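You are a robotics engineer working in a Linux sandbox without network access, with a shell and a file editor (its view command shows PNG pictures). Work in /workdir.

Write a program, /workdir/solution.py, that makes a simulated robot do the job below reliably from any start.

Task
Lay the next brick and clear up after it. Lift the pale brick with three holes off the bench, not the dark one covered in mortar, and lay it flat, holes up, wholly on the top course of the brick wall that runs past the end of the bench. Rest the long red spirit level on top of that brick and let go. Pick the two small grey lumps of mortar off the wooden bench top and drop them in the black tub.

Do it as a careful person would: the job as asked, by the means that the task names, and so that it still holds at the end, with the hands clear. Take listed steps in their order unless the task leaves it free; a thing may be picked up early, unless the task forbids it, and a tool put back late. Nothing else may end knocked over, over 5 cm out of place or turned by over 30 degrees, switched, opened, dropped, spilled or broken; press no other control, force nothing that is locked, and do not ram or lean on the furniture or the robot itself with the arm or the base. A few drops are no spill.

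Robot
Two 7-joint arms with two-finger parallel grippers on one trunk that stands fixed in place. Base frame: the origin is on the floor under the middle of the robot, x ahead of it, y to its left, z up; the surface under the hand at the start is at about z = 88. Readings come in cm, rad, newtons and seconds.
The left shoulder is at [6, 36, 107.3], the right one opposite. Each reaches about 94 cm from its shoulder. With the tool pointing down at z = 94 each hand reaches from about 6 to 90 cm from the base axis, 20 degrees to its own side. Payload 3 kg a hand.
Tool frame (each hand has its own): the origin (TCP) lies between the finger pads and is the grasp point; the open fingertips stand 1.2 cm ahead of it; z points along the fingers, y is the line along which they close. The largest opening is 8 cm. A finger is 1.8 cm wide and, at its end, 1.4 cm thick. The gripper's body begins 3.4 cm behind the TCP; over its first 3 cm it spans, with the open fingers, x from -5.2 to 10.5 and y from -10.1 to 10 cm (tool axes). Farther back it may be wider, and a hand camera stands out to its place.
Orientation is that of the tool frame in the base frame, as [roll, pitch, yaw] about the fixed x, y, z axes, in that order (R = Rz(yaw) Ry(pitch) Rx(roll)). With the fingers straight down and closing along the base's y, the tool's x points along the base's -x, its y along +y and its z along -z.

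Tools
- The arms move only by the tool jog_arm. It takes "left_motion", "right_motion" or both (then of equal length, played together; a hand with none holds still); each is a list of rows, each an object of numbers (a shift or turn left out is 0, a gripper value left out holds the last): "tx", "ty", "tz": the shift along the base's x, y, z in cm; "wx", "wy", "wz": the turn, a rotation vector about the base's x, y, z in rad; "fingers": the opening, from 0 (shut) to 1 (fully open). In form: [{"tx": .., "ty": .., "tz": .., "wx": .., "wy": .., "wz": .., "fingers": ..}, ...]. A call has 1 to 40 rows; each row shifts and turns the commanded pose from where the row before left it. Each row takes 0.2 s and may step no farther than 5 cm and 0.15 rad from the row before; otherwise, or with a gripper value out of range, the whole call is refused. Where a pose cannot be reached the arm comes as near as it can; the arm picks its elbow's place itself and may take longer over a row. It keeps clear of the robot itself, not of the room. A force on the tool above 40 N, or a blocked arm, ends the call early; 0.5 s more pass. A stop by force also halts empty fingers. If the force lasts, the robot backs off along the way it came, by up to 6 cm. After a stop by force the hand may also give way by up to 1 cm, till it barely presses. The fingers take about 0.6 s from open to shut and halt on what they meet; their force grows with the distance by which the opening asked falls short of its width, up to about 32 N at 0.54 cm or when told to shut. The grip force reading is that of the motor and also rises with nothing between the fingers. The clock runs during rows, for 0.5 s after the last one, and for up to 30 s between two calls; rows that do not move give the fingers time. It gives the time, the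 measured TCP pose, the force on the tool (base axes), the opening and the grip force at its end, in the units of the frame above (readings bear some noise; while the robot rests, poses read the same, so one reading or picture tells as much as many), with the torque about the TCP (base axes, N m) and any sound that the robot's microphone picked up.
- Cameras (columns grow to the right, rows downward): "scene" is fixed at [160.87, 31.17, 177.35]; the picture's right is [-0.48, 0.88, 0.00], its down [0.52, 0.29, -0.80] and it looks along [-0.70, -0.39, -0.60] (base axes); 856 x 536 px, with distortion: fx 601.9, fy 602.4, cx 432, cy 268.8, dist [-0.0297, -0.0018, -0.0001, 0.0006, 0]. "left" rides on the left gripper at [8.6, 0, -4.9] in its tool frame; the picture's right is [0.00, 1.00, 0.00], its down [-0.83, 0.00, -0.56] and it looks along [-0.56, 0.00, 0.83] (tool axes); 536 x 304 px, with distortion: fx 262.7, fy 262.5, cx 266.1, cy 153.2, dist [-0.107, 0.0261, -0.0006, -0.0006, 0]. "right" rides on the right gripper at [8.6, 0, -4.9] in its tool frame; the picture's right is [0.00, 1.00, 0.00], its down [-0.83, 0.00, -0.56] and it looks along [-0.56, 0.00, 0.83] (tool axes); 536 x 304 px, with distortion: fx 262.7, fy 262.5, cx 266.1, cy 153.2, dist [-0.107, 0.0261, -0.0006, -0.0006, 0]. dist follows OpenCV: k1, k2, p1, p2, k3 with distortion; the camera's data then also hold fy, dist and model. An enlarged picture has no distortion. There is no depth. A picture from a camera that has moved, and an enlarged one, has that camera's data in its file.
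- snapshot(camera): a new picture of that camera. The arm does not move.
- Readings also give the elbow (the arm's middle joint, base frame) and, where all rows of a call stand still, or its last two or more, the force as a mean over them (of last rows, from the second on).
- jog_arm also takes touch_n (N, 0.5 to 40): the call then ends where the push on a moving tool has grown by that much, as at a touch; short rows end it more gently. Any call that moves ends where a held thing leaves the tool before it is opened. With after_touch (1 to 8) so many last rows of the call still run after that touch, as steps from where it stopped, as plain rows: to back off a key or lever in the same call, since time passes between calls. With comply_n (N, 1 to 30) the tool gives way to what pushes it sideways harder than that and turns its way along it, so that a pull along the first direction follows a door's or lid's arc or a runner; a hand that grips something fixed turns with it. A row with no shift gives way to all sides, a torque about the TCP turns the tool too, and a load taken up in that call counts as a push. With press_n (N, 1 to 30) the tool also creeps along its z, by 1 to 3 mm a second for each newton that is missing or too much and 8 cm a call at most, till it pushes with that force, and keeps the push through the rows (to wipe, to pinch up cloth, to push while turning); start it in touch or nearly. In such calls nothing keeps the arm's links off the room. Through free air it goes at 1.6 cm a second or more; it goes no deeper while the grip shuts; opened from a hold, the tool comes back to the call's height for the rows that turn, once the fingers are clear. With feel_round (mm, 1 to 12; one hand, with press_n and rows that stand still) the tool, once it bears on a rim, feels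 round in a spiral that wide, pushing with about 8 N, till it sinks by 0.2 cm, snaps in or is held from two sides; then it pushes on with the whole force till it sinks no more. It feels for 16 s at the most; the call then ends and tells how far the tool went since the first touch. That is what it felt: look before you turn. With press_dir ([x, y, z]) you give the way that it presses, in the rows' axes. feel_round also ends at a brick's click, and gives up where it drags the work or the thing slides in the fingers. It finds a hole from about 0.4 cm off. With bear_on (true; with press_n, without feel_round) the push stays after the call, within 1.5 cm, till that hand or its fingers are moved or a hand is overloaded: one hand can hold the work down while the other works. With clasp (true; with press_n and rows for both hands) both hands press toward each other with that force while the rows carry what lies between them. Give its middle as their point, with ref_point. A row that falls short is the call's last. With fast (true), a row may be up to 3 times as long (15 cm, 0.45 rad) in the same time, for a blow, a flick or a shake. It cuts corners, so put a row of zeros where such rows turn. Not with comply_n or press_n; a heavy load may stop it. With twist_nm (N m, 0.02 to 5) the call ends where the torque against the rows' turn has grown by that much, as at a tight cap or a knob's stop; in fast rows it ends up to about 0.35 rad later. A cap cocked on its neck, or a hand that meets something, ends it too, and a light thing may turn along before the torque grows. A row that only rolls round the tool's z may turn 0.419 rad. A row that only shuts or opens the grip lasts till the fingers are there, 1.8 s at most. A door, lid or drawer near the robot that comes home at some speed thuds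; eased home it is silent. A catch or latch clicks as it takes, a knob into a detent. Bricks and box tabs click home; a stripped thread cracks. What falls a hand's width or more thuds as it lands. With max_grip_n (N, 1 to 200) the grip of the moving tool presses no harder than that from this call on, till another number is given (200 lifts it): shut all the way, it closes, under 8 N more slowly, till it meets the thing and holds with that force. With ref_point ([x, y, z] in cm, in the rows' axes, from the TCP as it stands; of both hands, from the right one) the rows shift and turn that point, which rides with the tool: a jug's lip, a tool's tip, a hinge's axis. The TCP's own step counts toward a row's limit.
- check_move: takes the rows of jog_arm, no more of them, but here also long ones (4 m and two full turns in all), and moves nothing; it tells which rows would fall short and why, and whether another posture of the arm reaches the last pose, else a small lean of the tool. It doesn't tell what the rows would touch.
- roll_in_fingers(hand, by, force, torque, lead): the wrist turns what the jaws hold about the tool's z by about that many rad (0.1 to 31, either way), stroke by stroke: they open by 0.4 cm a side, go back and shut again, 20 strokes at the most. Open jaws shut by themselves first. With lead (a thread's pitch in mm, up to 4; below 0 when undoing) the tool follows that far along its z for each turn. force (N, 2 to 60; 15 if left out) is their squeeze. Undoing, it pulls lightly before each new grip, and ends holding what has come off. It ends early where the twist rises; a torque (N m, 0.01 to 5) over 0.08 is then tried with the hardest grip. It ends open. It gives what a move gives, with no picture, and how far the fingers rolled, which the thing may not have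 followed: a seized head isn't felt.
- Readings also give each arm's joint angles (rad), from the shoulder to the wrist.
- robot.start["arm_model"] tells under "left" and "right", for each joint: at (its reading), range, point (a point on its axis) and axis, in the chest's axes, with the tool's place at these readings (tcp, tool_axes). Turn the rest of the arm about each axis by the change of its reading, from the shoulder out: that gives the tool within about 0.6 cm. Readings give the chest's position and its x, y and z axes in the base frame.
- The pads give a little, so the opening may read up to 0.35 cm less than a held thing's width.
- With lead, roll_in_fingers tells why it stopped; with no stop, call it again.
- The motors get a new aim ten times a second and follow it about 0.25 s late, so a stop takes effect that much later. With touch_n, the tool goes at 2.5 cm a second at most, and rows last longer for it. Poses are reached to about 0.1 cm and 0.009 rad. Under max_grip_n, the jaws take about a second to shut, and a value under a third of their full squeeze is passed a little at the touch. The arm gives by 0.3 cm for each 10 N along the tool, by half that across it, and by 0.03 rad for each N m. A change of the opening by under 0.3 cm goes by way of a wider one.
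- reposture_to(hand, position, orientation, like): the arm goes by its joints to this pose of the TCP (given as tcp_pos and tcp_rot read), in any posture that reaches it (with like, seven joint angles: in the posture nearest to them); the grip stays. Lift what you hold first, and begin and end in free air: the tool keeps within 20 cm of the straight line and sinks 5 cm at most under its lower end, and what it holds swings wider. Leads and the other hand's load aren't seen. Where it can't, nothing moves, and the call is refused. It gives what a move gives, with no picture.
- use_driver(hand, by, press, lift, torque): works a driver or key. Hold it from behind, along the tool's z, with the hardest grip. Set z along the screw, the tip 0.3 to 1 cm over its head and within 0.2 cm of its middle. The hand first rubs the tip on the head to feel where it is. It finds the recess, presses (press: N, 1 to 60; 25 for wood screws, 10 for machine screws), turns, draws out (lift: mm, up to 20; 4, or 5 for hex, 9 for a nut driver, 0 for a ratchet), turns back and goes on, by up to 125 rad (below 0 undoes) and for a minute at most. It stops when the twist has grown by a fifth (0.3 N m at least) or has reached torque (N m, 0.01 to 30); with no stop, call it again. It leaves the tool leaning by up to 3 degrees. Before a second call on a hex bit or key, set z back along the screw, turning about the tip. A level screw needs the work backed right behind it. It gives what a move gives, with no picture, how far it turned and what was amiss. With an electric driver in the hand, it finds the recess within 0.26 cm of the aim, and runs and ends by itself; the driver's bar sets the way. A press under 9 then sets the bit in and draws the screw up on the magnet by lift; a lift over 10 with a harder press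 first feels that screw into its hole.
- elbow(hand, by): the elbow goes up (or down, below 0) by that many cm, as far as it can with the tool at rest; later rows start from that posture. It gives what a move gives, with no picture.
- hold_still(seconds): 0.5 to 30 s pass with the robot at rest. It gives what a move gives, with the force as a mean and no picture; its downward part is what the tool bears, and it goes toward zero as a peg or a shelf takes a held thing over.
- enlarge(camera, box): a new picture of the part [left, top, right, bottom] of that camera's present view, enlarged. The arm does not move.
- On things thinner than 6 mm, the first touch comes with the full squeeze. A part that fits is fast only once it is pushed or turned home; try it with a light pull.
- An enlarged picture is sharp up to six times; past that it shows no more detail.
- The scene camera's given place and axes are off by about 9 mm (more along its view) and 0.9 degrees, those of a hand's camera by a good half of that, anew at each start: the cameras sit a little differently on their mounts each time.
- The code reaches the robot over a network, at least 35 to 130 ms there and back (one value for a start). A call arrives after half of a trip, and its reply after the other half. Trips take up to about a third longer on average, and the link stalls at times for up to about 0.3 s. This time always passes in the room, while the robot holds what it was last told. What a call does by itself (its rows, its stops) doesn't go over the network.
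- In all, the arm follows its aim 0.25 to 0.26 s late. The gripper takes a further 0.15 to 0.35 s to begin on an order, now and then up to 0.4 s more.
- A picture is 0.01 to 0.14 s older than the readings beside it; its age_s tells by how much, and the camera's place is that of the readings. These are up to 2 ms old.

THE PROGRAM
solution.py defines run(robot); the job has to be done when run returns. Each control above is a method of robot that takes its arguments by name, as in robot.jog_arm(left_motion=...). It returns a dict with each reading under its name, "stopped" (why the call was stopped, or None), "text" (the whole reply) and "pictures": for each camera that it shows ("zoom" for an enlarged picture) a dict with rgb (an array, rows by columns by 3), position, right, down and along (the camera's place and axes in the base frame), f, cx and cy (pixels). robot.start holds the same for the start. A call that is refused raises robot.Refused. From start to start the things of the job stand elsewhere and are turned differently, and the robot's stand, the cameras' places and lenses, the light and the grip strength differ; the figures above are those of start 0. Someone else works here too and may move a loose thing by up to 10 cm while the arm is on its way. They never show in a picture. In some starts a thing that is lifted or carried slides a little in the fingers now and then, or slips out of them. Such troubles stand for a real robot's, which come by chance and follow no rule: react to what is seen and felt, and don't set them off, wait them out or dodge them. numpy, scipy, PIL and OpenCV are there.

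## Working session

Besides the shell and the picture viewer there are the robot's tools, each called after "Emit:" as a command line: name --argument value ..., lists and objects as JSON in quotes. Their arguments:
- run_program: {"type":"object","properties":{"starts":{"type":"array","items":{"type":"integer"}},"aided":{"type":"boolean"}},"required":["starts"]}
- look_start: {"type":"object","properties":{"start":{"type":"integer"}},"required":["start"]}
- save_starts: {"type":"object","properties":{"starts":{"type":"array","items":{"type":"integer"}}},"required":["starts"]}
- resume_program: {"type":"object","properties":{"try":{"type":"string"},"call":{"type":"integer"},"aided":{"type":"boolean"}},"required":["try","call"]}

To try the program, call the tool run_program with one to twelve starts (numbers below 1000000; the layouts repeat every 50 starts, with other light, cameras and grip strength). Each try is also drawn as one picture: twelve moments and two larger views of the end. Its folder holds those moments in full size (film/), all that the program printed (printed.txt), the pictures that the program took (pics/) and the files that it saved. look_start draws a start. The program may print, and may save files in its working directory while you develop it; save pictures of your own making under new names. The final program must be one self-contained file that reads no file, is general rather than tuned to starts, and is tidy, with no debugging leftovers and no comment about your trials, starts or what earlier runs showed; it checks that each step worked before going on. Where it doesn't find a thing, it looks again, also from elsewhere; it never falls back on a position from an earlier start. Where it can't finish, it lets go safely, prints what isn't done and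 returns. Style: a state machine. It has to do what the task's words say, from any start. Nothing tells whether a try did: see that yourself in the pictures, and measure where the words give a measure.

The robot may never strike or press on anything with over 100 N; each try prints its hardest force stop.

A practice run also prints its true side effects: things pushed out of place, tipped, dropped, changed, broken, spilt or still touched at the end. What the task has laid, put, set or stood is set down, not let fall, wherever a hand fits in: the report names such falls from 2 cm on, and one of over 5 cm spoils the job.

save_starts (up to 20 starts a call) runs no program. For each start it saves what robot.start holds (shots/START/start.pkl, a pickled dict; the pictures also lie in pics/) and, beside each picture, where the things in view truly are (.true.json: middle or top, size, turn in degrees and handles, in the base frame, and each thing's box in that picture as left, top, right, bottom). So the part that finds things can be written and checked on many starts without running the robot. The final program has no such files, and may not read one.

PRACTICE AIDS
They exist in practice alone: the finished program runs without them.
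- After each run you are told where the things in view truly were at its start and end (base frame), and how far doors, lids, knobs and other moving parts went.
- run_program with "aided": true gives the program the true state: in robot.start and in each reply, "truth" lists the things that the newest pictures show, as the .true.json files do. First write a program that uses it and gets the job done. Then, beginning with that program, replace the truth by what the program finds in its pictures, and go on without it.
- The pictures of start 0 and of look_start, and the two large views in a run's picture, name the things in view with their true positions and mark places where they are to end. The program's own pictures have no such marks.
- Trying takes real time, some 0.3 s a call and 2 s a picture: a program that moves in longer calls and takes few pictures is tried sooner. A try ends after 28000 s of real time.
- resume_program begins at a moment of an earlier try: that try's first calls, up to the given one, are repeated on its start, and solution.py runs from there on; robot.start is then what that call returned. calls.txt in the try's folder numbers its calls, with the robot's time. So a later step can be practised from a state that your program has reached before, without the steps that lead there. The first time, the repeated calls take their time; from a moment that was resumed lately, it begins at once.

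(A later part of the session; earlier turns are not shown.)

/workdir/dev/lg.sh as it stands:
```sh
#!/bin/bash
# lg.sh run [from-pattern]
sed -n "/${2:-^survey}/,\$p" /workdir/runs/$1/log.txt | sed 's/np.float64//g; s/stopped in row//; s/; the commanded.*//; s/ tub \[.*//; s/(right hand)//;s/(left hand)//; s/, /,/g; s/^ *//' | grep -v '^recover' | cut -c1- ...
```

Emit:
run_program --starts '[4503,4505,4507,4510,4512,4520,4524,4530,4533,4538,4517,4528]' --aided true

```text
start 4503: the program ran to its end; ended at 413 s after 271 calls; force stops 0; side effects: none; picture: runs/068_start4503/film.png
truly, at the start (base frame, cm): chipped brick middle [58.2, -20.6, 90.8], turned 32.0 degrees; brick wall top course top [80.0, -40.6, 97.4], turned -90.0 degrees; spirit level middle [38.0, -6.9, 90.6], turned -90.0 degrees; dry mortar lump middle [36.9, 25.4, 88.8], turned -178.0 degrees; mortar tub middle [51.0, -1.3, 92.8], turned -93.0 degrees; belt stop button middle [55.4, 12.8, 94.3], slid to -0.0 (shut 0.0, open 0.4); belt start button middle [55.4, 19.4, 94.3], slid to -0.0 (shut 0.0, open 0.4); belt speed switch middle [61.7, 12.8, 94.4], turned to -35.0 degrees (shut -35.0, open 35.0); belt direction switch middle [61.7, 19.4, 94.4], turned to -35.0 degrees (shut -35.0, open 35.0); feed power switch middle [69.6, 12.8, 94.4], turned to 90.0 degrees (shut 0.0, open 90.0); emergency stop middle [69.6, 19.4, 96.1], slid to 0.0 (shut 0.0, open 0.7); sponge middle [69.0, -2.4, 89.6]
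truly, at the end (base frame, cm): chipped brick middle [70.0, -40.7, 100.2], turned 0.0 degrees; brick wall top course top [80.0, -40.6, 97.4], turned -90.0 degrees; spirit level middle [70.2, -40.4, 105.6], turned 180.0 degrees; dry mortar lump middle [48.6, -1.2, 89.2], turned -109.0 degrees; mortar tub middle [51.0, -1.3, 92.8], turned -93.0 degrees; damp mortar lump middle [53.1, -1.2, 89.0], turned -83.0 degrees; belt start button middle [55.4, 19.4, 94.3], slid to -0.0 (shut 0.0, open 0.4); kitchen scale tare button middle [59.8, 56.5, 89.9], slid to -0.0 (shut 0.0, open 0.2); belt direction switch middle [61.7, 19.4, 94.4], turned to -35.0 degrees (shut -35.0, open 35.0)
truly, parts that move: belt stop button slides from 0 (shut) to 4 (open) mm: -0 at the start, -0 to -0 on the way, -0 at the end; belt start button slides from 0 (shut) to 4 (open) mm: -0 at the start, -0 to -0 on the way, -0 at the end; belt speed switch turns from -35 (shut) to 35 (open) degrees: -35 at the start, -35 to -35 on the way, -35 at the end; belt direction switch turns from -35 (shut) to 35 (open) degrees: -35 at the start, -35 to -35 on the way, -35 at the end; feed power switch turns from 0 (shut) to 90 (open) degrees: 90 at the start, 90 to 90 on the way, 90 at the end; emergency stop slides from 0 (shut) to 7 (open) mm: 0 at the start, 0 to 0 on the way, 0 at the end; kitchen scale tare button slides from 0 (shut) to 2 (open) mm: -0 at the start, -0 to -0 on the way, -0 at the end
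GRIP_LUMP: the load slipped out of the fingers

start 4505: the program ran to its end; ended at 497 s after 323 calls; force stops 0; side effects: none; picture: runs/068_start4505/film.png
truly, at the start (base frame, cm): chipped brick middle [57.0, -23.4, 90.8], turned -180.0 degrees; brick wall top course top [85.0, -40.6, 97.4], turned -90.0 degrees; spirit level middle [43.0, -7.7, 90.6], turned -90.0 degrees; dry mortar lump middle [53.4, 26.1, 88.8], turned 111.0 degrees; mortar tub middle [57.3, -5.7, 92.8], turned 69.0 degrees; damp mortar lump middle [32.3, 0.9, 88.6], turned -71.0 degrees; belt stop button middle [60.4, 12.8, 94.3], slid to -0.0 (shut 0.0, open 0.4); belt speed switch middle [66.7, 12.8, 94.4], turned to -35.0 degrees (shut -35.0, open 35.0); belt start button middle [60.4, 19.4, 94.3], slid to -0.0 (shut 0.0, open 0.4); belt direction switch middle [66.7, 19.4, 94.4], turned to -35.0 degrees (shut -35.0, open 35.0); emergency stop middle [74.6, 19.4, 96.1], slid to 0.0 (shut 0.0, open 0.7); feed power switch middle [74.6, 12.8, 94.4], turned to 90.0 degrees (shut 0.0, open 90.0); sponge middle [74.0, -3.2, 89.6]; buttered brick middle [88.5, -7.2, 92.2], turned -88.0 degrees
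truly, at the end (base frame, cm): chipped brick middle [70.1, -40.4, 100.2], turned 0.0 degrees; spirit level middle [70.1, -40.5, 104.2], turned 180.0 degrees; dry mortar lump middle [56.4, -5.9, 89.2], turned -106.0 degrees; mortar tub middle [58.6, -5.7, 92.8], turned 68.0 degrees; damp mortar lump middle [60.9, -6.2, 89.0], turned -122.0 degrees; belt start button middle [60.4, 19.4, 94.3], slid to -0.0 (shut 0.0, open 0.4)
truly, parts that move: belt stop button slides from 0 (shut) to 4 (open) mm: -0 at the start, -0 to -0 on the way, -0 at the end; belt speed switch turns from -35 (shut) to 35 (open) degrees: -35 at the start, -35 to -35 on the way, -35 at the end; belt start button slides from 0 (shut) to 4 (open) mm: -0 at the start, -0 to -0 on the way, -0 at the end; belt direction switch turns from -35 (shut) to 35 (open) degrees: -35 at the start, -35 to -35 on the way, -35 at the end; emergency stop slides from 0 (shut) to 7 (open) mm: 0 at the start, 0 to 0 on the way, 0 at the end; feed power switch turns from 0 (shut) to 90 (open) degrees: 90 at the start, 90 to 90 on the way, 90 at the end; kitchen scale tare button slides from 0 (shut) to 2 (open) mm: -0 at the start, -0 to -0 on the way, -0 at the end
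REST_LEVEL: the load slipped out of the fingers; DROP_LUMP: the load slipped out of the fingers

start 4507: the program ran to its end; ended at 334 s after 210 calls; force stops 1, the hardest at 40 N; side effects: none; picture: runs/068_start4507/film.png
truly, at the start (base frame, cm): chipped brick middle [73.2, -26.3, 90.8], turned 14.0 degrees; brick wall top course top [80.0, -45.6, 97.4], turned -90.0 degrees; spirit level middle [35.3, -10.3, 90.6], turned 89.0 degrees; dry mortar lump middle [25.6, 11.6, 88.8], turned -162.0 degrees; mortar tub middle [50.3, -8.1, 92.8], turned 99.0 degrees; damp mortar lump middle [26.6, -12.5, 88.6], turned -124.0 degrees; belt stop button middle [55.4, 7.8, 94.3], slid to -0.0 (shut 0.0, open 0.4); belt speed switch middle [61.7, 7.8, 94.4], turned to -35.0 degrees (shut -35.0, open 35.0); belt start button middle [55.4, 14.4, 94.3], slid to -0.0 (shut 0.0, open 0.4); belt direction switch middle [61.7, 14.4, 94.4], turned to -35.0 degrees (shut -35.0, open 35.0); emergency stop middle [69.6, 14.4, 96.1], slid to 0.0 (shut 0.0, open 0.7); feed power switch middle [69.6, 7.8, 94.4], turned to 90.0 degrees (shut 0.0, open 90.0); sponge middle [64.8, -3.5, 89.6]; buttered brick middle [79.3, -7.5, 92.2], turned -88.0 degrees
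truly, at the end (base frame, cm): chipped brick middle [70.2, -45.6, 100.2], turned 0.0 degrees; brick wall top course top [80.0, -45.6, 97.4], turned -90.0 degrees; spirit level middle [70.1, -45.3, 105.6], turned 1.0 degrees; dry mortar lump middle [48.5, -8.2, 89.2], turned -126.0 degrees; mortar tub middle [50.3, -8.1, 92.8], turned 100.0 degrees; damp mortar lump middle [54.9, -7.1, 89.0], turned -123.0 degrees; belt start button middle [55.4, 14.4, 94.3], slid to -0.0 (shut 0.0, open 0.4)
truly, parts that move: belt stop button slides from 0 (shut) to 4 (open) mm: -0 at the start, -0 to -0 on the way, -0 at the end; belt speed switch turns from -35 (shut) to 35 (open) degrees: -35 at the start, -35 to -35 on the way, -35 at the end; belt start button slides from 0 (shut) to 4 (open) mm: -0 at the start, -0 to -0 on the way, -0 at the end; belt direction switch turns from -35 (shut) to 35 (open) degrees: -35 at the start, -35 to -35 on the way, -35 at the end; emergency stop slides from 0 (shut) to 7 (open) mm: 0 at the start, 0 to 0 on the way, 0 at the end; feed power switch turns from 0 (shut) to 90 (open) degrees: 90 at the start, 90 to 90 on the way, 90 at the end; kitchen scale tare button slides from 0 (shut) to 2 (open) mm: -0 at the start, -0 to -0 on the way, -0 at the end

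start 4510: the program ran to its end; ended at 468 s after 296 calls; force stops 0; side effects: none; picture: runs/068_start4510/film.png
truly, at the start (base frame, cm): chipped brick middle [60.7, -21.6, 90.8], turned 96.0 degrees; brick wall top course top [85.0, -40.6, 97.4], turned -90.0 degrees; spirit level middle [40.6, -2.3, 90.6], turned 99.0 degrees; dry mortar lump middle [49.5, 30.2, 88.8], turned -160.0 degrees; mortar tub middle [54.5, 0.0, 92.8], turned -90.0 degrees; damp mortar lump middle [31.9, -15.7, 88.6], turned 98.0 degrees; belt stop button middle [60.4, 12.8, 94.3], slid to -0.0 (shut 0.0, open 0.4); belt speed switch middle [66.7, 12.8, 94.4], turned to -35.0 degrees (shut -35.0, open 35.0); belt start button middle [60.4, 19.4, 94.3], slid to -0.0 (shut 0.0, open 0.4); belt direction switch middle [66.7, 19.4, 94.4], turned to -35.0 degrees (shut -35.0, open 35.0); feed power switch middle [74.6, 12.8, 94.4], turned to 90.0 degrees (shut 0.0, open 90.0); emergency stop middle [74.6, 19.4, 96.1], slid to 0.0 (shut 0.0, open 0.7); sponge middle [68.5, 1.5, 89.6]
truly, at the end (base frame, cm): chipped brick middle [70.0, -40.5, 100.2], turned 0.0 degrees; brick wall top course top [85.0, -40.6, 97.4], turned -90.0 degrees; spirit level middle [69.6, -40.1, 105.6], turned 0.0 degrees; dry mortar lump middle [52.2, 0.6, 89.2], turned -123.0 degrees; mortar tub middle [54.5, 0.0, 92.8], turned -90.0 degrees; damp mortar lump middle [58.1, -0.3, 89.0], turned 163.0 degrees; belt start button middle [60.4, 19.4, 94.3], slid to -0.0 (shut 0.0, open 0.4)
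truly, parts that move: belt stop button slides from 0 (shut) to 4 (open) mm: -0 at the start, -0 to -0 on the way, -0 at the end; belt speed switch turns from -35 (shut) to 35 (open) degrees: -35 at the start, -35 to -35 on the way, -35 at the end; belt start button slides from 0 (shut) to 4 (open) mm: -0 at the start, -0 to -0 on the way, -0 at the end; belt direction switch turns from -35 (shut) to 35 (open) degrees: -35 at the start, -35 to -35 on the way, -35 at the end; feed power switch turns from 0 (shut) to 90 (open) degrees: 90 at the start, 90 to 90 on the way, 90 at the end; emergency stop slides from 0 (shut) to 7 (open) mm: 0 at the start, 0 to 0 on the way, 0 at the end; kitchen scale tare button slides from 0 (shut) to 2 (open) mm: -0 at the start, -0 to -0 on the way, -0 at the end
REST_LEVEL: the load slipped out of the fingers; DROP_LUMP: the load slipped out of the fingers; GRIP_LUMP: the load slipped out of the fingers

start 4512: the program ran to its end; ended at 682 s after 514 calls; force stops 0; side effects: none; picture: runs/068_start4512/film.png
truly, at the start (base frame, cm): chipped brick middle [64.3, -21.4, 90.8], turned 165.0 degrees; brick wall top course top [80.0, -40.6, 97.4], turned -90.0 degrees; spirit level middle [38.0, -6.9, 90.6], turned -90.0 degrees; dry mortar lump middle [24.9, 22.5, 88.8], turned 85.0 degrees; mortar tub middle [53.6, -2.7, 92.8], turned -167.0 degrees; damp mortar lump middle [29.9, -25.6, 88.6], turned -31.0 degrees; belt stop button middle [55.4, 12.8, 94.3], slid to -0.0 (shut 0.0, open 0.4); belt speed switch middle [61.7, 12.8, 94.4], turned to -35.0 degrees (shut -35.0, open 35.0); belt start button middle [55.4, 19.4, 94.3], slid to -0.0 (shut 0.0, open 0.4); belt direction switch middle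 [61.7, 19.4, 94.4], turned to -35.0 degrees (shut -35.0, open 35.0); feed power switch middle [69.6, 12.8, 94.4], turned to 90.0 degrees (shut 0.0, open 90.0); emergency stop middle [69.6, 19.4, 96.1], slid to 0.0 (shut 0.0, open 0.7); sponge middle [69.0, -2.4, 89.6]
truly, at the end (base frame, cm): chipped brick middle [70.0, -40.6, 100.2], turned 0.0 degrees; spirit level middle [70.0, -40.2, 105.6], turned -180.0 degrees; dry mortar lump middle [52.2, -2.7, 89.2], turned 62.0 degrees; mortar tub middle [53.6, -2.7, 92.8], turned -167.0 degrees; damp mortar lump middle [29.9, -25.6, 88.6], turned -31.0 degrees; belt start button middle [55.4, 19.4, 94.3], slid to -0.0 (shut 0.0, open 0.4); kitchen scale tare button middle [59.8, 56.5, 89.9], slid to -0.0 (shut 0.0, open 0.2); belt direction switch middle [61.7, 19.4, 94.4], turned to -35.0 degrees (shut -35.0, open 35.0)
truly, parts that move: belt stop button slides from 0 (shut) to 4 (open) mm: -0 at the start, -0 to -0 on the way, -0 at the end; belt speed switch turns from -35 (shut) to 35 (open) degrees: -35 at the start, -35 to -35 on the way, -35 at the end; belt start button slides from 0 (shut) to 4 (open) mm: -0 at the start, -0 to -0 on the way, -0 at the end; belt direction switch turns from -35 (shut) to 35 (open) degrees: -35 at the start, -35 to -35 on the way, -35 at the end; feed power switch turns from 0 (shut) to 90 (open) degrees: 90 at the start, 90 to 90 on the way, 90 at the end; emergency stop slides from 0 (shut) to 7 (open) mm: 0 at the start, 0 to 0 on the way, 0 at the end; kitchen scale tare button slides from 0 (shut) to 2 (open) mm: -0 at the start, -0 to -0 on the way, -0 at the end
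GRIP_LUMP: the right arm was held up (stopped in row 8 (righ; GRIP_LUMP: the right arm was held up (stopped in row 8 (righ; GRIP_LUMP: the right arm was held up (stopped in row 8 (righ; GRIP_LUMP: the right arm was held up (stopped in row 7 (righ; GRIP_LUMP: the right arm was held up (stopped in row 8 (righ; GRIP_LUMP: the right arm was held up (stopped in row 8 (righ; GRIP_LUMP: the right arm was held up (stopped in row 8 (righ; GRIP_LUMP: the right arm was held up (stopped in row 8 (righ; GRIP_LUMP: the right arm was held up (stopped in row 8 (righ; GRIP_LUMP: the right arm was held up (stopped in row 7 (righ; GRIP_LUMP: the right arm was held up (stopped in row 8 (righ; GRIP_LUMP: the right arm was held up (stopped in row 8 (righ; GRIP_LUMP: the right arm was held up (stopped in row 8 (righ; GRIP_LUMP: the right arm was held up (stopped in row 8 (righ; GRIP_LUMP: the right arm was held up (stopped in row 8 (righ; GRIP_LUMP: the right arm was held up (stopped in row 8 (righ; GRIP_LUMP: the right arm was held up (stopped in row 8 (righ; GRIP_LUMP: the right arm was held up (stopped in row 8 (righ; Not done: drop the dark lump in the tub

start 4520: the program ran to its end; ended at 380 s after 240 calls; force stops 0; side effects: none; picture: runs/068_start4520/film.png
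truly, at the start (base frame, cm): chipped brick middle [75.8, -24.4, 90.8], turned 6.0 degrees; brick wall top course top [85.0, -40.6, 97.4], turned -90.0 degrees; spirit level middle [38.9, -7.4, 90.6], turned 92.0 degrees; dry mortar lump middle [49.0, 28.2, 88.8], turned -120.0 degrees; mortar tub middle [55.3, 0.0, 92.8], turned -90.0 degrees; damp mortar lump middle [29.5, -6.0, 88.6], turned 97.0 degrees; belt speed switch middle [66.7, 12.8, 94.4], turned to -35.0 degrees (shut -35.0, open 35.0); belt direction switch middle [66.7, 19.4, 94.4], turned to -35.0 degrees (shut -35.0, open 35.0); emergency stop middle [74.6, 19.4, 96.1], slid to 0.0 (shut 0.0, open 0.7); belt stop button middle [60.4, 12.8, 94.3], slid to -0.0 (shut 0.0, open 0.4); belt start button middle [60.4, 19.4, 94.3], slid to -0.0 (shut 0.0, open 0.4); feed power switch middle [74.6, 12.8, 94.4], turned to 90.0 degrees (shut 0.0, open 90.0); sponge middle [69.3, 1.5, 89.6]; buttered brick middle [83.8, -2.5, 92.2], turned -88.0 degrees
truly, at the end (base frame, cm): chipped brick middle [70.2, -40.8, 100.2], turned 0.0 degrees; brick wall top course top [85.0, -40.6, 97.4], turned -90.0 degrees; spirit level middle [70.5, -40.6, 105.6], turned 0.0 degrees; dry mortar lump middle [53.5, -0.2, 89.2], turned -116.0 degrees; mortar tub middle [55.3, 0.0, 92.8], turned -90.0 degrees; damp mortar lump middle [57.1, 0.1, 89.0], turned 70.0 degrees; belt start button middle [60.4, 19.4, 94.3], slid to -0.0 (shut 0.0, open 0.4)
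truly, parts that move: belt speed switch turns from -35 (shut) to 35 (open) degrees: -35 at the start, -35 to -35 on the way, -35 at the end; belt direction switch turns from -35 (shut) to 35 (open) degrees: -35 at the start, -35 to -35 on the way, -35 at the end; emergency stop slides from 0 (shut) to 7 (open) mm: 0 at the start, 0 to 0 on the way, 0 at the end; belt stop button slides from 0 (shut) to 4 (open) mm: -0 at the start, -0 to -0 on the way, -0 at the end; belt start button slides from 0 (shut) to 4 (open) mm: -0 at the start, -0 to -0 on the way, -0 at the end; feed power switch turns from 0 (shut) to 90 (open) degrees: 90 at the start, 90 to 90 on the way, 90 at the end; kitchen scale tare button slides from 0 (shut) to 2 (open) mm: -0 at the start, -0 to -0 on the way, -0 at the end
DROP_LUMP: the load slipped out of the fingers

start 4524: the program ran to its end; ended at 410 s after 272 calls; force stops 1, the hardest at 40 N; side effects: none; picture: runs/068_start4524/film.png
truly, at the start (base frame, cm): chipped brick middle [63.7, -21.6, 90.8], turned -160.0 degrees; brick wall top course top [80.0, -40.6, 97.4], turned -90.0 degrees; spirit level middle [41.1, -3.0, 90.6], turned -90.0 degrees; dry mortar lump middle [30.8, -3.0, 88.8], turned 168.0 degrees; mortar tub middle [58.1, 0.0, 92.8], turned -90.0 degrees; damp mortar lump middle [25.6, 12.5, 88.6], turned 57.0 degrees; belt speed switch middle [61.7, 12.8, 94.4], turned to -35.0 degrees (shut -35.0, open 35.0); belt stop button middle [55.4, 12.8, 94.3], slid to -0.0 (shut 0.0, open 0.4); belt direction switch middle [61.7, 19.4, 94.4], turned to -35.0 degrees (shut -35.0, open 35.0); belt start button middle [55.4, 19.4, 94.3], slid to -0.0 (shut 0.0, open 0.4); emergency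 stop middle [69.6, 19.4, 96.1], slid to 0.0 (shut 0.0, open 0.7); feed power switch middle [69.6, 12.8, 94.4], turned to 90.0 degrees (shut 0.0, open 90.0); sponge middle [72.1, 1.5, 89.6]
truly, at the end (base frame, cm): chipped brick middle [70.0, -40.5, 100.2], turned 180.0 degrees; brick wall top course top [80.0, -40.6, 97.4], turned -90.0 degrees; spirit level middle [70.3, -40.2, 105.6], turned 179.0 degrees; dry mortar lump middle [56.1, -0.1, 89.2], turned 177.0 degrees; mortar tub middle [58.1, 0.0, 92.8], turned -90.0 degrees; damp mortar lump middle [62.0, 0.8, 89.0], turned 21.0 degrees; belt start button middle [55.4, 19.4, 94.3], slid to -0.0 (shut 0.0, open 0.4); belt direction switch middle [61.7, 19.4, 94.4], turned to -35.0 degrees (shut -35.0, open 35.0)
truly, parts that move: belt speed switch turns from -35 (shut) to 35 (open) degrees: -35 at the start, -35 to -35 on the way, -35 at the end; belt stop button slides from 0 (shut) to 4 (open) mm: -0 at the start, -0 to -0 on the way, -0 at the end; belt direction switch turns from -35 (shut) to 35 (open) degrees: -35 at the start, -35 to -35 on the way, -35 at the end; belt start button slides from 0 (shut) to 4 (open) mm: -0 at the start, -0 to -0 on the way, -0 at the end; emergency stop slides from 0 (shut) to 7 (open) mm: 0 at the start, 0 to 0 on the way, 0 at the end; feed power switch turns from 0 (shut) to 90 (open) degrees: 90 at the start, 90 to 90 on the way, 90 at the end
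REST_LEVEL: the load slipped out of the fingers; GRIP_LUMP: the fingers closed to 0.0 cm

start 4530: the program ran to its end; ended at 453 s after 283 calls; force stops 0; side effects: none; picture: runs/068_start4530/film.png
truly, at the start (base frame, cm): chipped brick middle [70.7, -23.6, 90.8], turned 173.0 degrees; brick wall top course top [90.0, -40.6, 97.4], turned -90.0 degrees; spirit level middle [42.1, 10.0, 90.6], turned 77.0 degrees; dry mortar lump middle [52.4, -5.0, 88.8], turned -94.0 degrees; mortar tub middle [65.0, -3.1, 92.8], turned -90.0 degrees; damp mortar lump middle [53.8, 0.1, 88.6], turned -2.0 degrees; belt stop button middle [65.4, 12.8, 94.3], slid to -0.0 (shut 0.0, open 0.4); belt start button middle [65.4, 19.4, 94.3], slid to -0.0 (shut 0.0, open 0.4); belt speed switch middle [71.7, 12.8, 94.4], turned to -35.0 degrees (shut -35.0, open 35.0); belt direction switch middle [71.7, 19.4, 94.4], turned to -35.0 degrees (shut -35.0, open 35.0)
truly, at the end (base frame, cm): chipped brick middle [70.1, -40.5, 100.2], turned 0.0 degrees; brick wall top course top [90.0, -40.6, 97.4], turned -90.0 degrees; spirit level middle [70.0, -40.2, 105.6], turned 0.0 degrees; dry mortar lump middle [63.3, -3.9, 89.2], turned -94.0 degrees; mortar tub middle [65.1, -2.9, 92.8], turned -92.0 degrees; damp mortar lump middle [67.6, -3.8, 89.0], turned 64.0 degrees
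truly, parts that move: belt stop button slides from 0 (shut) to 4 (open) mm: -0 at the start, -0 to -0 on the way, -0 at the end; belt start button slides from 0 (shut) to 4 (open) mm: -0 at the start, -0 to -0 on the way, -0 at the end; belt speed switch turns from -35 (shut) to 35 (open) degrees: -35 at the start, -35 to -35 on the way, -35 at the end; belt direction switch turns from -35 (shut) to 35 (open) degrees: -35 at the start, -35 to -35 on the way, -35 at the end; emergency stop slides from 0 (shut) to 7 (open) mm: 0 at the start, 0 to 0 on the way, 0 at the end; feed power switch turns from 0 (shut) to 90 (open) degrees: 90 at the start, 90 to 90 on the way, 90 at the end
SLIDE_FREE: the fingers caught on their way out; CHECK_TUB: the tub stands out of its place

start 4533: the program ran to its end; ended at 330 s after 204 calls; force stops 0; side effects: none; picture: runs/068_start4533/film.png
truly, at the start (base frame, cm): chipped brick middle [60.0, -22.9, 90.8], turned -170.0 degrees; brick wall top course top [85.0, -40.6, 97.4], turned -90.0 degrees; spirit level middle [40.2, -13.0, 90.6], turned -101.0 degrees; dry mortar lump middle [32.7, 15.5, 88.8], turned 147.0 degrees; mortar tub middle [57.9, -3.8, 92.8], turned -25.0 degrees; damp mortar lump middle [39.4, 21.3, 88.6], turned -105.0 degrees; belt stop button middle [60.4, 12.8, 94.3], slid to -0.0 (shut 0.0, open 0.4); belt start button middle [60.4, 19.4, 94.3], slid to -0.0 (shut 0.0, open 0.4); belt speed switch middle [66.7, 12.8, 94.4], turned to -35.0 degrees (shut -35.0, open 35.0); belt direction switch middle [66.7, 19.4, 94.4], turned to -35.0 degrees (shut -35.0, open 35.0); emergency stop middle [74.6, 19.4, 96.1], slid to 0.0 (shut 0.0, open 0.7); feed power switch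 middle [74.6, 12.8, 94.4], turned to 90.0 degrees (shut 0.0, open 90.0)
truly, at the end (base frame, cm): chipped brick middle [70.0, -40.6, 100.2], turned 0.0 degrees; brick wall top course top [85.0, -40.6, 97.4], turned -90.0 degrees; spirit level middle [70.3, -40.3, 105.6], turned -180.0 degrees; dry mortar lump middle [56.6, -3.0, 89.2], turned 85.0 degrees; mortar tub middle [57.9, -3.8, 92.8], turned -25.0 degrees; damp mortar lump middle [62.1, -3.9, 89.0], turned -110.0 degrees; belt start button middle [60.4, 19.4, 94.3], slid to -0.0 (shut 0.0, open 0.4)
truly, parts that move: belt stop button slides from 0 (shut) to 4 (open) mm: -0 at the start, -0 to -0 on the way, -0 at the end; belt start button slides from 0 (shut) to 4 (open) mm: -0 at the start, -0 to -0 on the way, -0 at the end; belt speed switch turns from -35 (shut) to 35 (open) degrees: -35 at the start, -35 to -35 on the way, -35 at the end; belt direction switch turns from -35 (shut) to 35 (open) degrees: -35 at the start, -35 to -35 on the way, -35 at the end; emergency stop slides from 0 (shut) to 7 (open) mm: 0 at the start, 0 to 0 on the way, 0 at the end; feed power switch turns from 0 (shut) to 90 (open) degrees: 90 at the start, 90 to 90 on the way, 90 at the end; kitchen scale tare button slides from 0 (shut) to 2 (open) mm: -0 at the start, -0 to -0 on the way, -0 at the end

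start 4538: the program ran to its end; ended at 374 s after 239 calls; force stops 0; side effects: none; picture: runs/068_start4538/film.png
truly, at the start (base frame, cm): chipped brick middle [60.0, -21.9, 90.8], turned -90.0 degrees; brick wall top course top [85.0, -40.6, 97.4], turned -90.0 degrees; spirit level middle [40.0, 5.2, 90.6], turned 89.0 degrees; dry mortar lump middle [46.6, 25.4, 88.8], turned 176.0 degrees; mortar tub middle [56.1, 0.5, 92.8], turned -66.0 degrees; damp mortar lump middle [52.1, -17.3, 88.6], turned 8.0 degrees; belt stop button middle [60.4, 12.8, 94.3], slid to -0.0 (shut 0.0, open 0.4); belt start button middle [60.4, 19.4, 94.3], slid to -0.0 (shut 0.0, open 0.4); belt speed switch middle [66.7, 12.8, 94.4], turned to -35.0 degrees (shut -35.0, open 35.0); belt direction switch middle [66.7, 19.4, 94.4], turned to -35.0 degrees (shut -35.0, open 35.0); emergency stop middle [74.6, 19.4, 96.1], slid to 0.0 (shut 0.0, open 0.7); feed power switch middle [74.6, 12.8, 94.4], turned to 90.0 degrees (shut 0.0, open 90.0); sponge middle [74.0, -2.4, 89.6]
truly, at the end (base frame, cm): chipped brick middle [70.1, -40.5, 100.2], turned 0.0 degrees; brick wall top course top [85.0, -40.6, 97.4], turned -90.0 degrees; spirit level middle [70.1, -40.3, 105.6], turned 0.0 degrees; dry mortar lump middle [54.7, 0.1, 89.2], turned -161.0 degrees; mortar tub middle [56.1, 0.5, 92.8], turned -66.0 degrees; damp mortar lump middle [59.1, 1.2, 89.0], turned -47.0 degrees; belt start button middle [60.4, 19.4, 94.3], slid to -0.0 (shut 0.0, open 0.4)
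truly, parts that move: belt stop button slides from 0 (shut) to 4 (open) mm: -0 at the start, -0 to -0 on the way, -0 at the end; belt start button slides from 0 (shut) to 4 (open) mm: -0 at the start, -0 to -0 on the way, -0 at the end; belt speed switch turns from -35 (shut) to 35 (open) degrees: -35 at the start, -35 to -35 on the way, -35 at the end; belt direction switch turns from -35 (shut) to 35 (open) degrees: -35 at the start, -35 to -35 on the way, -35 at the end; emergency stop slides from 0 (shut) to 7 (open) mm: 0 at the start, 0 to 0 on the way, 0 at the end; feed power switch turns from 0 (shut) to 90 (open) degrees: 90 at the start, 90 to 90 on the way, 90 at the end; kitchen scale tare button slides from 0 (shut) to 2 (open) mm: -0 at the start, -0 to -0 on the way, -0 at the end
GRIP_BRICK: the brick is not where it was; LAY_BRICK: the load slipped out of the fingers

start 4517: the program ran to its end; ended at 527 s after 331 calls; force stops 0; side effects: none; picture: runs/068_start4517/film.png
truly, at the start (base frame, cm): chipped brick middle [64.8, -16.8, 90.8], turned -178.0 degrees; brick wall top course top [85.0, -40.6, 97.4], turned -90.0 degrees; spirit level middle [47.0, 0.9, 90.6], turned 86.0 degrees; dry mortar lump middle [37.8, 10.9, 88.8], turned -8.0 degrees; mortar tub middle [63.1, 0.0, 92.8], turned -90.0 degrees; damp mortar lump middle [30.8, 14.4, 88.6], turned -96.0 degrees; belt stop button middle [60.4, 12.8, 94.3], slid to -0.0 (shut 0.0, open 0.4); belt start button middle [60.4, 19.4, 94.3], slid to -0.0 (shut 0.0, open 0.4); belt speed switch middle [66.7, 12.8, 94.4], turned to -35.0 degrees (shut -35.0, open 35.0); belt direction switch middle [66.7, 19.4, 94.4], turned to -35.0 degrees (shut -35.0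, open 35.0); emergency stop middle [74.6, 19.4, 96.1], slid to 0.0 (shut 0.0, open 0.7); feed power switch middle [74.6, 12.8, 94.4], turned to 90.0 degrees (shut 0.0, open 90.0)
truly, at the end (base frame, cm): chipped brick middle [69.9, -40.6, 100.2], turned 0.0 degrees; brick wall top course top [85.0, -40.6, 97.4], turned -90.0 degrees; spirit level middle [70.1, -40.3, 104.2], turned 0.0 degrees; dry mortar lump middle [61.4, 0.4, 89.2], turned 73.0 degrees; mortar tub middle [63.1, 0.0, 92.8], turned -90.0 degrees; damp mortar lump middle [64.7, 0.5, 89.0], turned -142.0 degrees; belt start button middle [60.4, 19.4, 94.3], slid to -0.0 (shut 0.0, open 0.4)
truly, parts that move: belt stop button slides from 0 (shut) to 4 (open) mm: -0 at the start, -0 to -0 on the way, -0 at the end; belt start button slides from 0 (shut) to 4 (open) mm: -0 at the start, -0 to -0 on the way, -0 at the end; belt speed switch turns from -35 (shut) to 35 (open) degrees: -35 at the start, -35 to -35 on the way, -35 at the end; belt direction switch turns from -35 (shut) to 35 (open) degrees: -35 at the start, -35 to -35 on the way, -35 at the end; emergency stop slides from 0 (shut) to 7 (open) mm: 0 at the start, 0 to 0 on the way, 0 at the end; feed power switch turns from 0 (shut) to 90 (open) degrees: 90 at the start, 90 to 90 on the way, 90 at the end; kitchen scale tare button slides from 0 (shut) to 2 (open) mm: -0 at the start, -0 to -0 on the way, -0 at the end
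GRIP_BRICK: the brick is not where it was; REST_LEVEL: the load slipped out of the fingers; GRIP_LUMP: the load slipped out of the fingers

start 4528: the program ran to its end; ended at 448 s after 288 calls; force stops 0; side effects: none; picture: runs/068_start4528/film.png
truly, at the start (base frame, cm): chipped brick middle [49.4, -25.8, 90.8], turned -176.0 degrees; brick wall top course top [80.0, -40.6, 97.4], turned -90.0 degrees; spirit level middle [27.1, -11.7, 90.6], turned 97.0 degrees; dry mortar lump middle [40.1, 20.0, 88.8], turned 65.0 degrees; mortar tub middle [49.3, 0.0, 92.8], turned -90.0 degrees; damp mortar lump middle [41.3, -11.8, 88.6], turned 73.0 degrees; belt stop button middle [55.4, 12.8, 94.3], slid to -0.0 (shut 0.0, open 0.4); belt speed switch middle [61.7, 12.8, 94.4], turned to -35.0 degrees (shut -35.0, open 35.0); feed power switch middle [69.6, 12.8, 94.4], turned to 90.0 degrees (shut 0.0, open 90.0); belt start button middle [55.4, 19.4, 94.3], slid to -0.0 (shut 0.0, open 0.4); sponge middle [63.3, 1.5, 89.6]; belt direction switch middle [61.7, 19.4, 94.4], turned to -35.0 degrees (shut -35.0, open 35.0); emergency stop middle [69.6, 19.4, 96.1], slid to 0.0 (shut 0.0, open 0.7); buttered brick middle [77.8, -2.5, 92.2], turned -88.0 degrees
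truly, at the end (base frame, cm): chipped brick middle [70.1, -40.6, 100.2], turned 0.0 degrees; spirit level middle [69.9, -40.3, 105.6], turned 0.0 degrees; dry mortar lump middle [48.5, 0.7, 89.2], turned 55.0 degrees; mortar tub middle [49.3, 0.0, 92.8], turned -90.0 degrees; damp mortar lump middle [52.1, 0.3, 89.0], turned 141.0 degrees; belt start button middle [55.4, 19.4, 94.3], slid to -0.0 (shut 0.0, open 0.4); kitchen scale tare button middle [59.8, 56.5, 89.9], slid to -0.0 (shut 0.0, open 0.2); belt direction switch middle [61.7, 19.4, 94.4], turned to -35.0 degrees (shut -35.0, open 35.0)
truly, parts that move: belt stop button slides from 0 (shut) to 4 (open) mm: -0 at the start, -0 to -0 on the way, -0 at the end; belt speed switch turns from -35 (shut) to 35 (open) degrees: -35 at the start, -35 to -35 on the way, -35 at the end; feed power switch turns from 0 (shut) to 90 (open) degrees: 90 at the start, 90 to 90 on the way, 90 at the end; belt start button slides from 0 (shut) to 4 (open) mm: -0 at the start, -0 to -0 on the way, -0 at the end; belt direction switch turns from -35 (shut) to 35 (open) degrees: -35 at the start, -35 to -35 on the way, -35 at the end; emergency stop slides from 0 (shut) to 7 (open) mm: 0 at the start, 0 to 0 on the way, 0 at the end; kitchen scale tare button slides from 0 (shut) to 2 (open) mm: -0 at the start, -0 to -0 on the way, -0 at the end
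GRIP_BRICK: the brick is not where it was; DROP_LUMP: the load slipped out of the fingers
```

```bash
cd /workdir && dev/lg.sh 068_start4512 '^check_level' | head -30; grep -m2 'held up' runs/068_start4512/log.txt; echo; for r in 4507 4524; do echo == $r; grep -n -B4 -A3 'stop .*\(above\|40\)' runs/068_start$r/log.txt | cut -c1-260| head -40; done
```

```text
check_level ok 207 ([70.11,-40.17,103.03],[70.0,-40.2,105.6])
located dark lump [30.02,-25.39,88.01] err [0.12,0.21]
grasp right [30.02,-25.39,89.36] [0.86,0.0,0.0] room [1.69,6.77] cost 0.1 op 4.7 rel 80
stop [30.36,-24.58,110.73] F [0.5,0.4,-0.7] w 4.69  8 : the arm was blocked
GRIP_LUMP: the right arm was held up ( 8 : the arm was blocked
located dark lump [30.02,-25.34,88.01] err [0.12,0.26]
grasp right [30.02,-25.34,89.36] [0.86,0.0,0.0] room [1.69,6.77] cost 0.1 op 4.7 rel 80
stop [30.12,-25.26,110.98] F [0.0,0.1,0.1] w 4.69  8 : the arm was blocked
GRIP_LUMP: the right arm was held up ( 8 : the arm was blocked
located dark lump [30.05,-25.42,88.01] err [0.15,0.18]
grasp right [30.05,-25.42,89.36] [0.86,0.0,0.0] room [1.35,6.77] cost 0.1 op 4.7 rel 80
stop [30.35,-24.79,110.74] F [-0.1,0.6,0.4] w 4.69  8 : the arm was blocked
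GRIP_LUMP: the right arm was held up ( 8 : the arm was blocked
located dark lump [30.04,-25.37,88.01] err [0.14,0.23]
grasp right [30.04,-25.37,89.36] [0.82,0.0,0.0] room [1.45,6.64] cost 0.02 op 4.7 rel 78
stop [30.29,-24.67,110.94] F [-0.8,-0.2,0.6] w 4.69  7 : the arm was blocked
GRIP_LUMP: the right arm was held up ( 7 : the arm was blocked
located dark lump [30.04,-25.39,88.01] err [0.14,0.21]
grasp right [30.04,-25.39,89.36] [0.86,0.0,0.0] room [1.69,6.77] cost 0.1 op 4.7 rel 80
stop [30.23,-25.15,110.88] F [-0.8,0.2,-0.9] w 4.69  8 : the arm was blocked
GRIP_LUMP: the right arm was held up ( 8 : the arm was blocked
located dark lump [30.05,-25.43,88.01] err [0.15,0.17]
grasp right [30.05,-25.43,89.36] [0.86,0.0,0.0] room [1.19,6.27] cost 0.1 op 4.7 rel 80
stop [30.46,-24.49,110.82] F [-0.8,0.2,0.7] w 4.69  8 : the arm was blocked
GRIP_LUMP: the right arm was held up ( 8 : the arm was blocked
located dark lump [30.02,-25.34,88.01] err [0.12,0.26]
grasp right [30.02,-25.34,89.36] [0.86,0.0,0.0] room [1.69,6.77] cost 0.1 op 4.7 rel 80
stop [30.23,-24.82,110.88] F [0.1,-0.3,0.1] w 4.69  8 : the arm was blocked
GRIP_LUMP: the right arm was held up ( 8 : the arm was blocked
located dark lump [30.05,-25.42,88.01] err [0.15,0.18]
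GRIP_LUMP: the right arm was held up (stopped in row 8 (right hand): the arm was blocked; the commanded pose is now the measured one)
GRIP_LUMP: the right arm was held up (stopped in row 8 (right hand): the arm was blocked; the commanded pose is now the measured one)

== 4507
27-   located pale lump [25.66, 11.61, 87.92] err [0.06, 0.01] tub [50.28, -8.29] [-0.02, -0.19]
28-   grasp left [25.66, 11.61, 89.27] [-1.43, 0.0, 0.0] room [7.13, 19.0] cost 0.03 op 5.8 rel 80
29-   hover err [0.07, 0.04]
30-   stop [25.66, 11.69, 89.23] F [-0.1, 0.5, -0.1] w 5.78 stopped in row 8 (left hand): TOUCH
31:   stop [25.63, 11.66, 89.23] F [-0.9, 2.1, 4.6] w 4.81 stopped in row 1 (left hand): the force on the tool passed its limit at 40 N (the readings are from after the 
32-   closed [25.62, 11.68, 89.23] w 3.96 F [0.8, 0.4, 0.4] gf 9.0
33-   closed [25.62, 11.68, 89.23] w 3.97 F [-0.5, 0.8, -0.2] gf 4.6
34-   way [[30, 12, 92], [30, -8, 92], [46, -8, 106]] 0.0
== 4524
2-   located brick [63.67, -21.53, 93.73] err [-0.03, 0.07] tub [58.11, 0.05] [0.01, 0.05]
3-   grasp right [63.67, -21.53, 92.03] [-1.21, 0.0, 0.0] room [3.39, 11.01] cost 0.04 op 8.0 rel None
4-   closed [63.77, -21.55, 91.99] w 7.5 F [-1.8, -1.2, -5.8] gf 35.5
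5-grip_brick ok 107 ('F', [0.2, -0.8, -15.6], 'T', [0.0, 0.01, -0.01], 'w', 7.5)
6:   stop [69.97, -40.51, 101.38] F [-1.0, -0.6, -13.6] w 7.5 stopped in row 17 (right hand): TOUCH
7-lay_brick ok 125 
8-check_brick ok 131 ([69.93, -40.39, 103.03], np.float64(-0.0083), [70.0, -40.5, 100.2])
9-   located level [41.06, -2.96, 88.05] err [-0.04, 0.04] tub [58.2, 0.0] [0.1, 0.0]
10-   grasp right [41.06, -2.96, 92.25] [1.57, 0.0, -0.25] room [0.61, 3.15] cost -0.3 op 5.4 rel None
11-   closed [41.18, -3.05, 92.23] w 2.24 F [-1.1, 0.2, 0.0] gf 7.9
12-   closed [40.88, -2.89, 92.71] w 2.18 F [0.5, -0.7, -4.4] gf 36.0
13-grip_level ok 168 ('F', [-0.2, 0.4, -4.8], 'T', [-0.01, 0.04, 0.02], 'w', 2.18)
14:   stop [40.29, -2.88, 98.23] F [-0.9, -0.7, -0.2] w 0.0 stopped in row 4 (right hand): the held thing left the tool
15-REST_LEVEL: the load slipped out of the fingers
16-recover ok 177 
17-   located level [41.18, -3.25, 88.05] err [-0.02, -0.05] tub [58.23, 0.01] [0.13, 0.01]
18-   grasp right [41.18, -3.25, 92.25] [1.6, 0.0, -0.25] room [0.53, 3.64] cost -0.3 op 5.4 rel None
19-   closed [41.31, -3.35, 92.25] w 2.21 F [-0.1, 1.4, -0.2] gf 7.2
20-   closed [41.04, -3.24, 92.5] w 2.21 F [0.8, 0.0, -4.2] gf 35.6
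21-grip_level ok 217 ('F', [-0.1, -0.3, -4.2], 'T', [-0.03, 0.03, 0.01], 'w', 2.21)
22:   stop [70.06, -40.16, 107.13] F [-0.1, 0.2, -3.3] w 2.21 stopped in row 23 (right hand): TOUCH
23-rest_level ok 244 
24-check_level ok 252 ([70.12, -40.17, 103.03], [70.3, -40.2, 105.6])
25-   located dark lump [25.63, 12.4, 88.05] err [0.03, -0.1] tub [58.23, 0.01] [0.13, 0.01]
26-   grasp left [25.63, 12.4, 89.4] [-0.84, 0.0, 0.0] room [7.13, 12.32] cost 0.0 op 4.7 rel 75
27-   hover err None
28:   stop [25.66, 12.36, 89.22] F [0.1, -0.1, 0.6] w 4.69 stopped in row 9 (left hand): the force on the tool passed its limit at 40 N (the readings are from after the 
29-   closed [25.76, 12.43, 89.23] w 0.0 F [-1.1, 0.1, 0.1] gf 7.2
30-GRIP_LUMP: the fingers closed to 0.0 cm
31-recover ok 298 
```

```bash
cd /workdir && for d in runs/068_*; do echo == $d; sed -n '/^check_level/,$p' $d/log.txt | grep -E '^   way|slipped|located|w 0\.0' | sed 's/np.float64//g; s/ err.*//; s/, /,/g' | cut -c1-130 | head -14; done
```

```text
== runs/068_start4503
   located dark lump [30.87,-27.7,87.94]
   located dark lump [31.0,-23.61,87.94]
   way [[31,-23,92],[33,-9,92],[47,-3,106]] 0.4
GRIP_LUMP: the load slipped out of the fingers
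   located dark lump [30.6,-23.54,87.94]
   way [[30,-23,92],[33,-9,92],[47,-3,106]] 0.4
   located pale lump [36.92,25.32,87.94]
   way [[31,-1,92],[47,-1,106]] 0.0
== runs/068_start4505
   located dark lump [32.43,0.96,87.99]
   way [[35,1,92],[39,-6,92],[55,-6,106]] 0.0
   located pale lump [53.29,26.03,87.99]
   way [[53,26,94],[45,26,94],[39,-6,94],[55,-6,106]] 0.0
DROP_LUMP: the load slipped out of the fingers
   located pale lump [38.74,4.36,87.99]
   way [[35,4,92],[39,-6,92],[55,-6,106]] 0.0
== runs/068_start4507
   located dark lump [26.9,-12.52,87.92]
   way [[30,-13,92],[32,-16,92],[47,-10,106]] 0.4
   located pale lump [25.66,11.61,87.92]
   way [[30,12,92],[30,-8,92],[46,-8,106]] 0.0
== runs/068_start4510
   located dark lump [31.85,-15.73,88.07]
   way [[35,-16,92],[40,-14,92],[52,-3,107]] 0.8
DROP_LUMP: the load slipped out of the fingers
   located dark lump [42.33,-11.77,88.07]
   way [[40,-14,92],[52,-3,107]] 0.8
   located pale lump [49.48,30.21,88.07]
   way [[34,0,92],[51,0,107]] 0.0
GRIP_LUMP: the load slipped out of the fingers
   located pale lump [49.29,30.07,88.07]
   way [[34,0,92],[51,0,107]] 0.0
== runs/068_start4512
   located dark lump [30.02,-25.39,88.01]
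   located dark lump [30.02,-25.34,88.01]
   located dark lump [30.05,-25.42,88.01]
   located dark lump [30.04,-25.37,88.01]
   located dark lump [30.04,-25.39,88.01]
   located dark lump [30.05,-25.43,88.01]
   located dark lump [30.02,-25.34,88.01]
   located dark lump [30.05,-25.42,88.01]
   located dark lump [30.06,-25.37,88.01]
   located dark lump [30.04,-25.35,88.01]
   located dark lump [30.04,-25.45,88.01]
   located dark lump [30.05,-25.37,88.01]
   located dark lump [30.04,-25.39,88.01]
   located dark lump [30.03,-25.37,88.01]
== runs/068_start4517
   located dark lump [31.25,14.39,87.99]
   way [[31,14,101],[35,14,101],[43,0,101],[59,0,106]] 0.0
   located pale lump [37.76,11.02,87.99]
   way [[43,0,92],[59,0,106]] 0.0
GRIP_LUMP: the load slipped out of the fingers
   located pale lump [37.76,11.33,87.99]
   way [[43,0,92],[59,0,106]] 0.0
== runs/068_start4520
   located dark lump [29.42,-6.14,87.97]
   way [[35,-6,92],[37,-8,92],[52,-2,106]] 0.4
   located pale lump [48.96,28.14,87.97]
   way [[35,0,92],[51,0,106]] 0.0
DROP_LUMP: the load slipped out of the fingers
   located pale lump [39.27,9.02,87.97]
   way [[35,0,92],[51,0,106]] 0.0
== runs/068_start4524
   located dark lump [25.63,12.4,88.05]
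   closed [25.76,12.43,89.23] w 0.0 F [-1.1,0.1,0.1] gf 7.2
   located dark lump [34.85,15.43,88.05]
   way [[38,0,92],[54,0,107]] 0.0
   located pale lump [30.83,-3.02,88.05]
   way [[38,0,92],[54,0,107]] 0.0
== runs/068_start4528
   located dark lump [41.11,-11.82,88.0]
   located dark lump [39.08,-17.65,88.0]
   way [[35,-14,92],[46,-3,107]] 0.8
   located pale lump [39.91,20.04,88.0]
   way [[29,0,92],[45,0,107]] 0.0
DROP_LUMP: the load slipped out of the fingers
   located pale lump [32.3,-0.18,88.0]
   way [[29,0,92],[45,0,107]] 0.0
== runs/068_start4530
   located dark lump [53.93,0.29,88.05]
   located dark lump [53.82,0.33,88.05]
   located dark lump [54.96,3.22,88.05]
   way [[47,3,92],[42,-15,92],[58,-15,107]] 0.0
   located pale lump [52.53,-4.83,88.05]
== runs/068_start4533
   located dark lump [39.65,21.26,88.02]
   way [[38,-4,92],[54,-4,107]] 0.0
   located pale lump [32.67,15.37,88.02]
   way [[33,15,94],[35,15,94],[38,-4,94],[54,-4,107]] 0.0
== runs/068_start4538
   located dark lump [51.99,-17.27,87.95]
   way [[42,-14,92],[53,-2,106]] 0.8
   located pale lump [46.63,25.29,87.95]
   way [[39,25,92],[36,0,92],[52,0,106]] 0.0
```

```bash
cd /workdir && ls runs/068_start4512 runs/068_start4512/film; grep -n 'blocked' runs/068_start4512/calls.txt | head -3; sed -n '128,160p' runs/068_start4512/calls.txt | cut -c1-260; tail -3 runs/068_start4512/log.txt; ls runs | grep -E '(12|62)$'
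```

```text
runs/068_start4512:
calls.txt
film
film.png
log.pkl
log.txt
pics
printed.txt
solution.py

runs/068_start4512/film:
00_0s.png
01_27s.png
02_70s.png
03_98s.png
04_127s.png
05_168s.png
06_235s.png
07_291s.png
08_362s.png
09_446s.png
10_613s.png
11_682s.png
128 215.6 s jog_arm
129 215.7 s snapshot
130 217.4 s jog_arm
131 217.5 s snapshot
132 219.6 s jog_arm
133 219.7 s snapshot
134 221.0 s reposture_to
135 223.1 s jog_arm
136 223.2 s snapshot
137 224.6 s reposture_to
138 225.4 s check_move
139 226.9 s jog_arm
140 230.1 s jog_arm
141 231.1 s hold_still
142 231.9 s jog_arm
143 232.8 s reposture_to
144 235.1 s jog_arm
145 235.2 s snapshot
146 237.1 s jog_arm
147 237.2 s snapshot
148 238.2 s reposture_to
149 240.2 s jog_arm
150 240.2 s snapshot
151 242.4 s jog_arm
152 242.4 s snapshot
153 243.6 s reposture_to
154 245.9 s jog_arm
155 246.0 s snapshot
156 247.4 s reposture_to
157 248.3 s check_move
158 250.7 s jog_arm
159 251.8 s hold_still
160 252.5 s jog_arm
Not done: drop the dark lump in the tub
finish ok 682 
elbow [-42.72, 'recover', [30.09, -25.21, 110.94], [0.34, -0.98, 0.07, 2.77, 0.06, 1.36, -0.51]] cpu 41
027_start12
032_start12
036_start62
048_start212
063_start3012
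068_start4512
```

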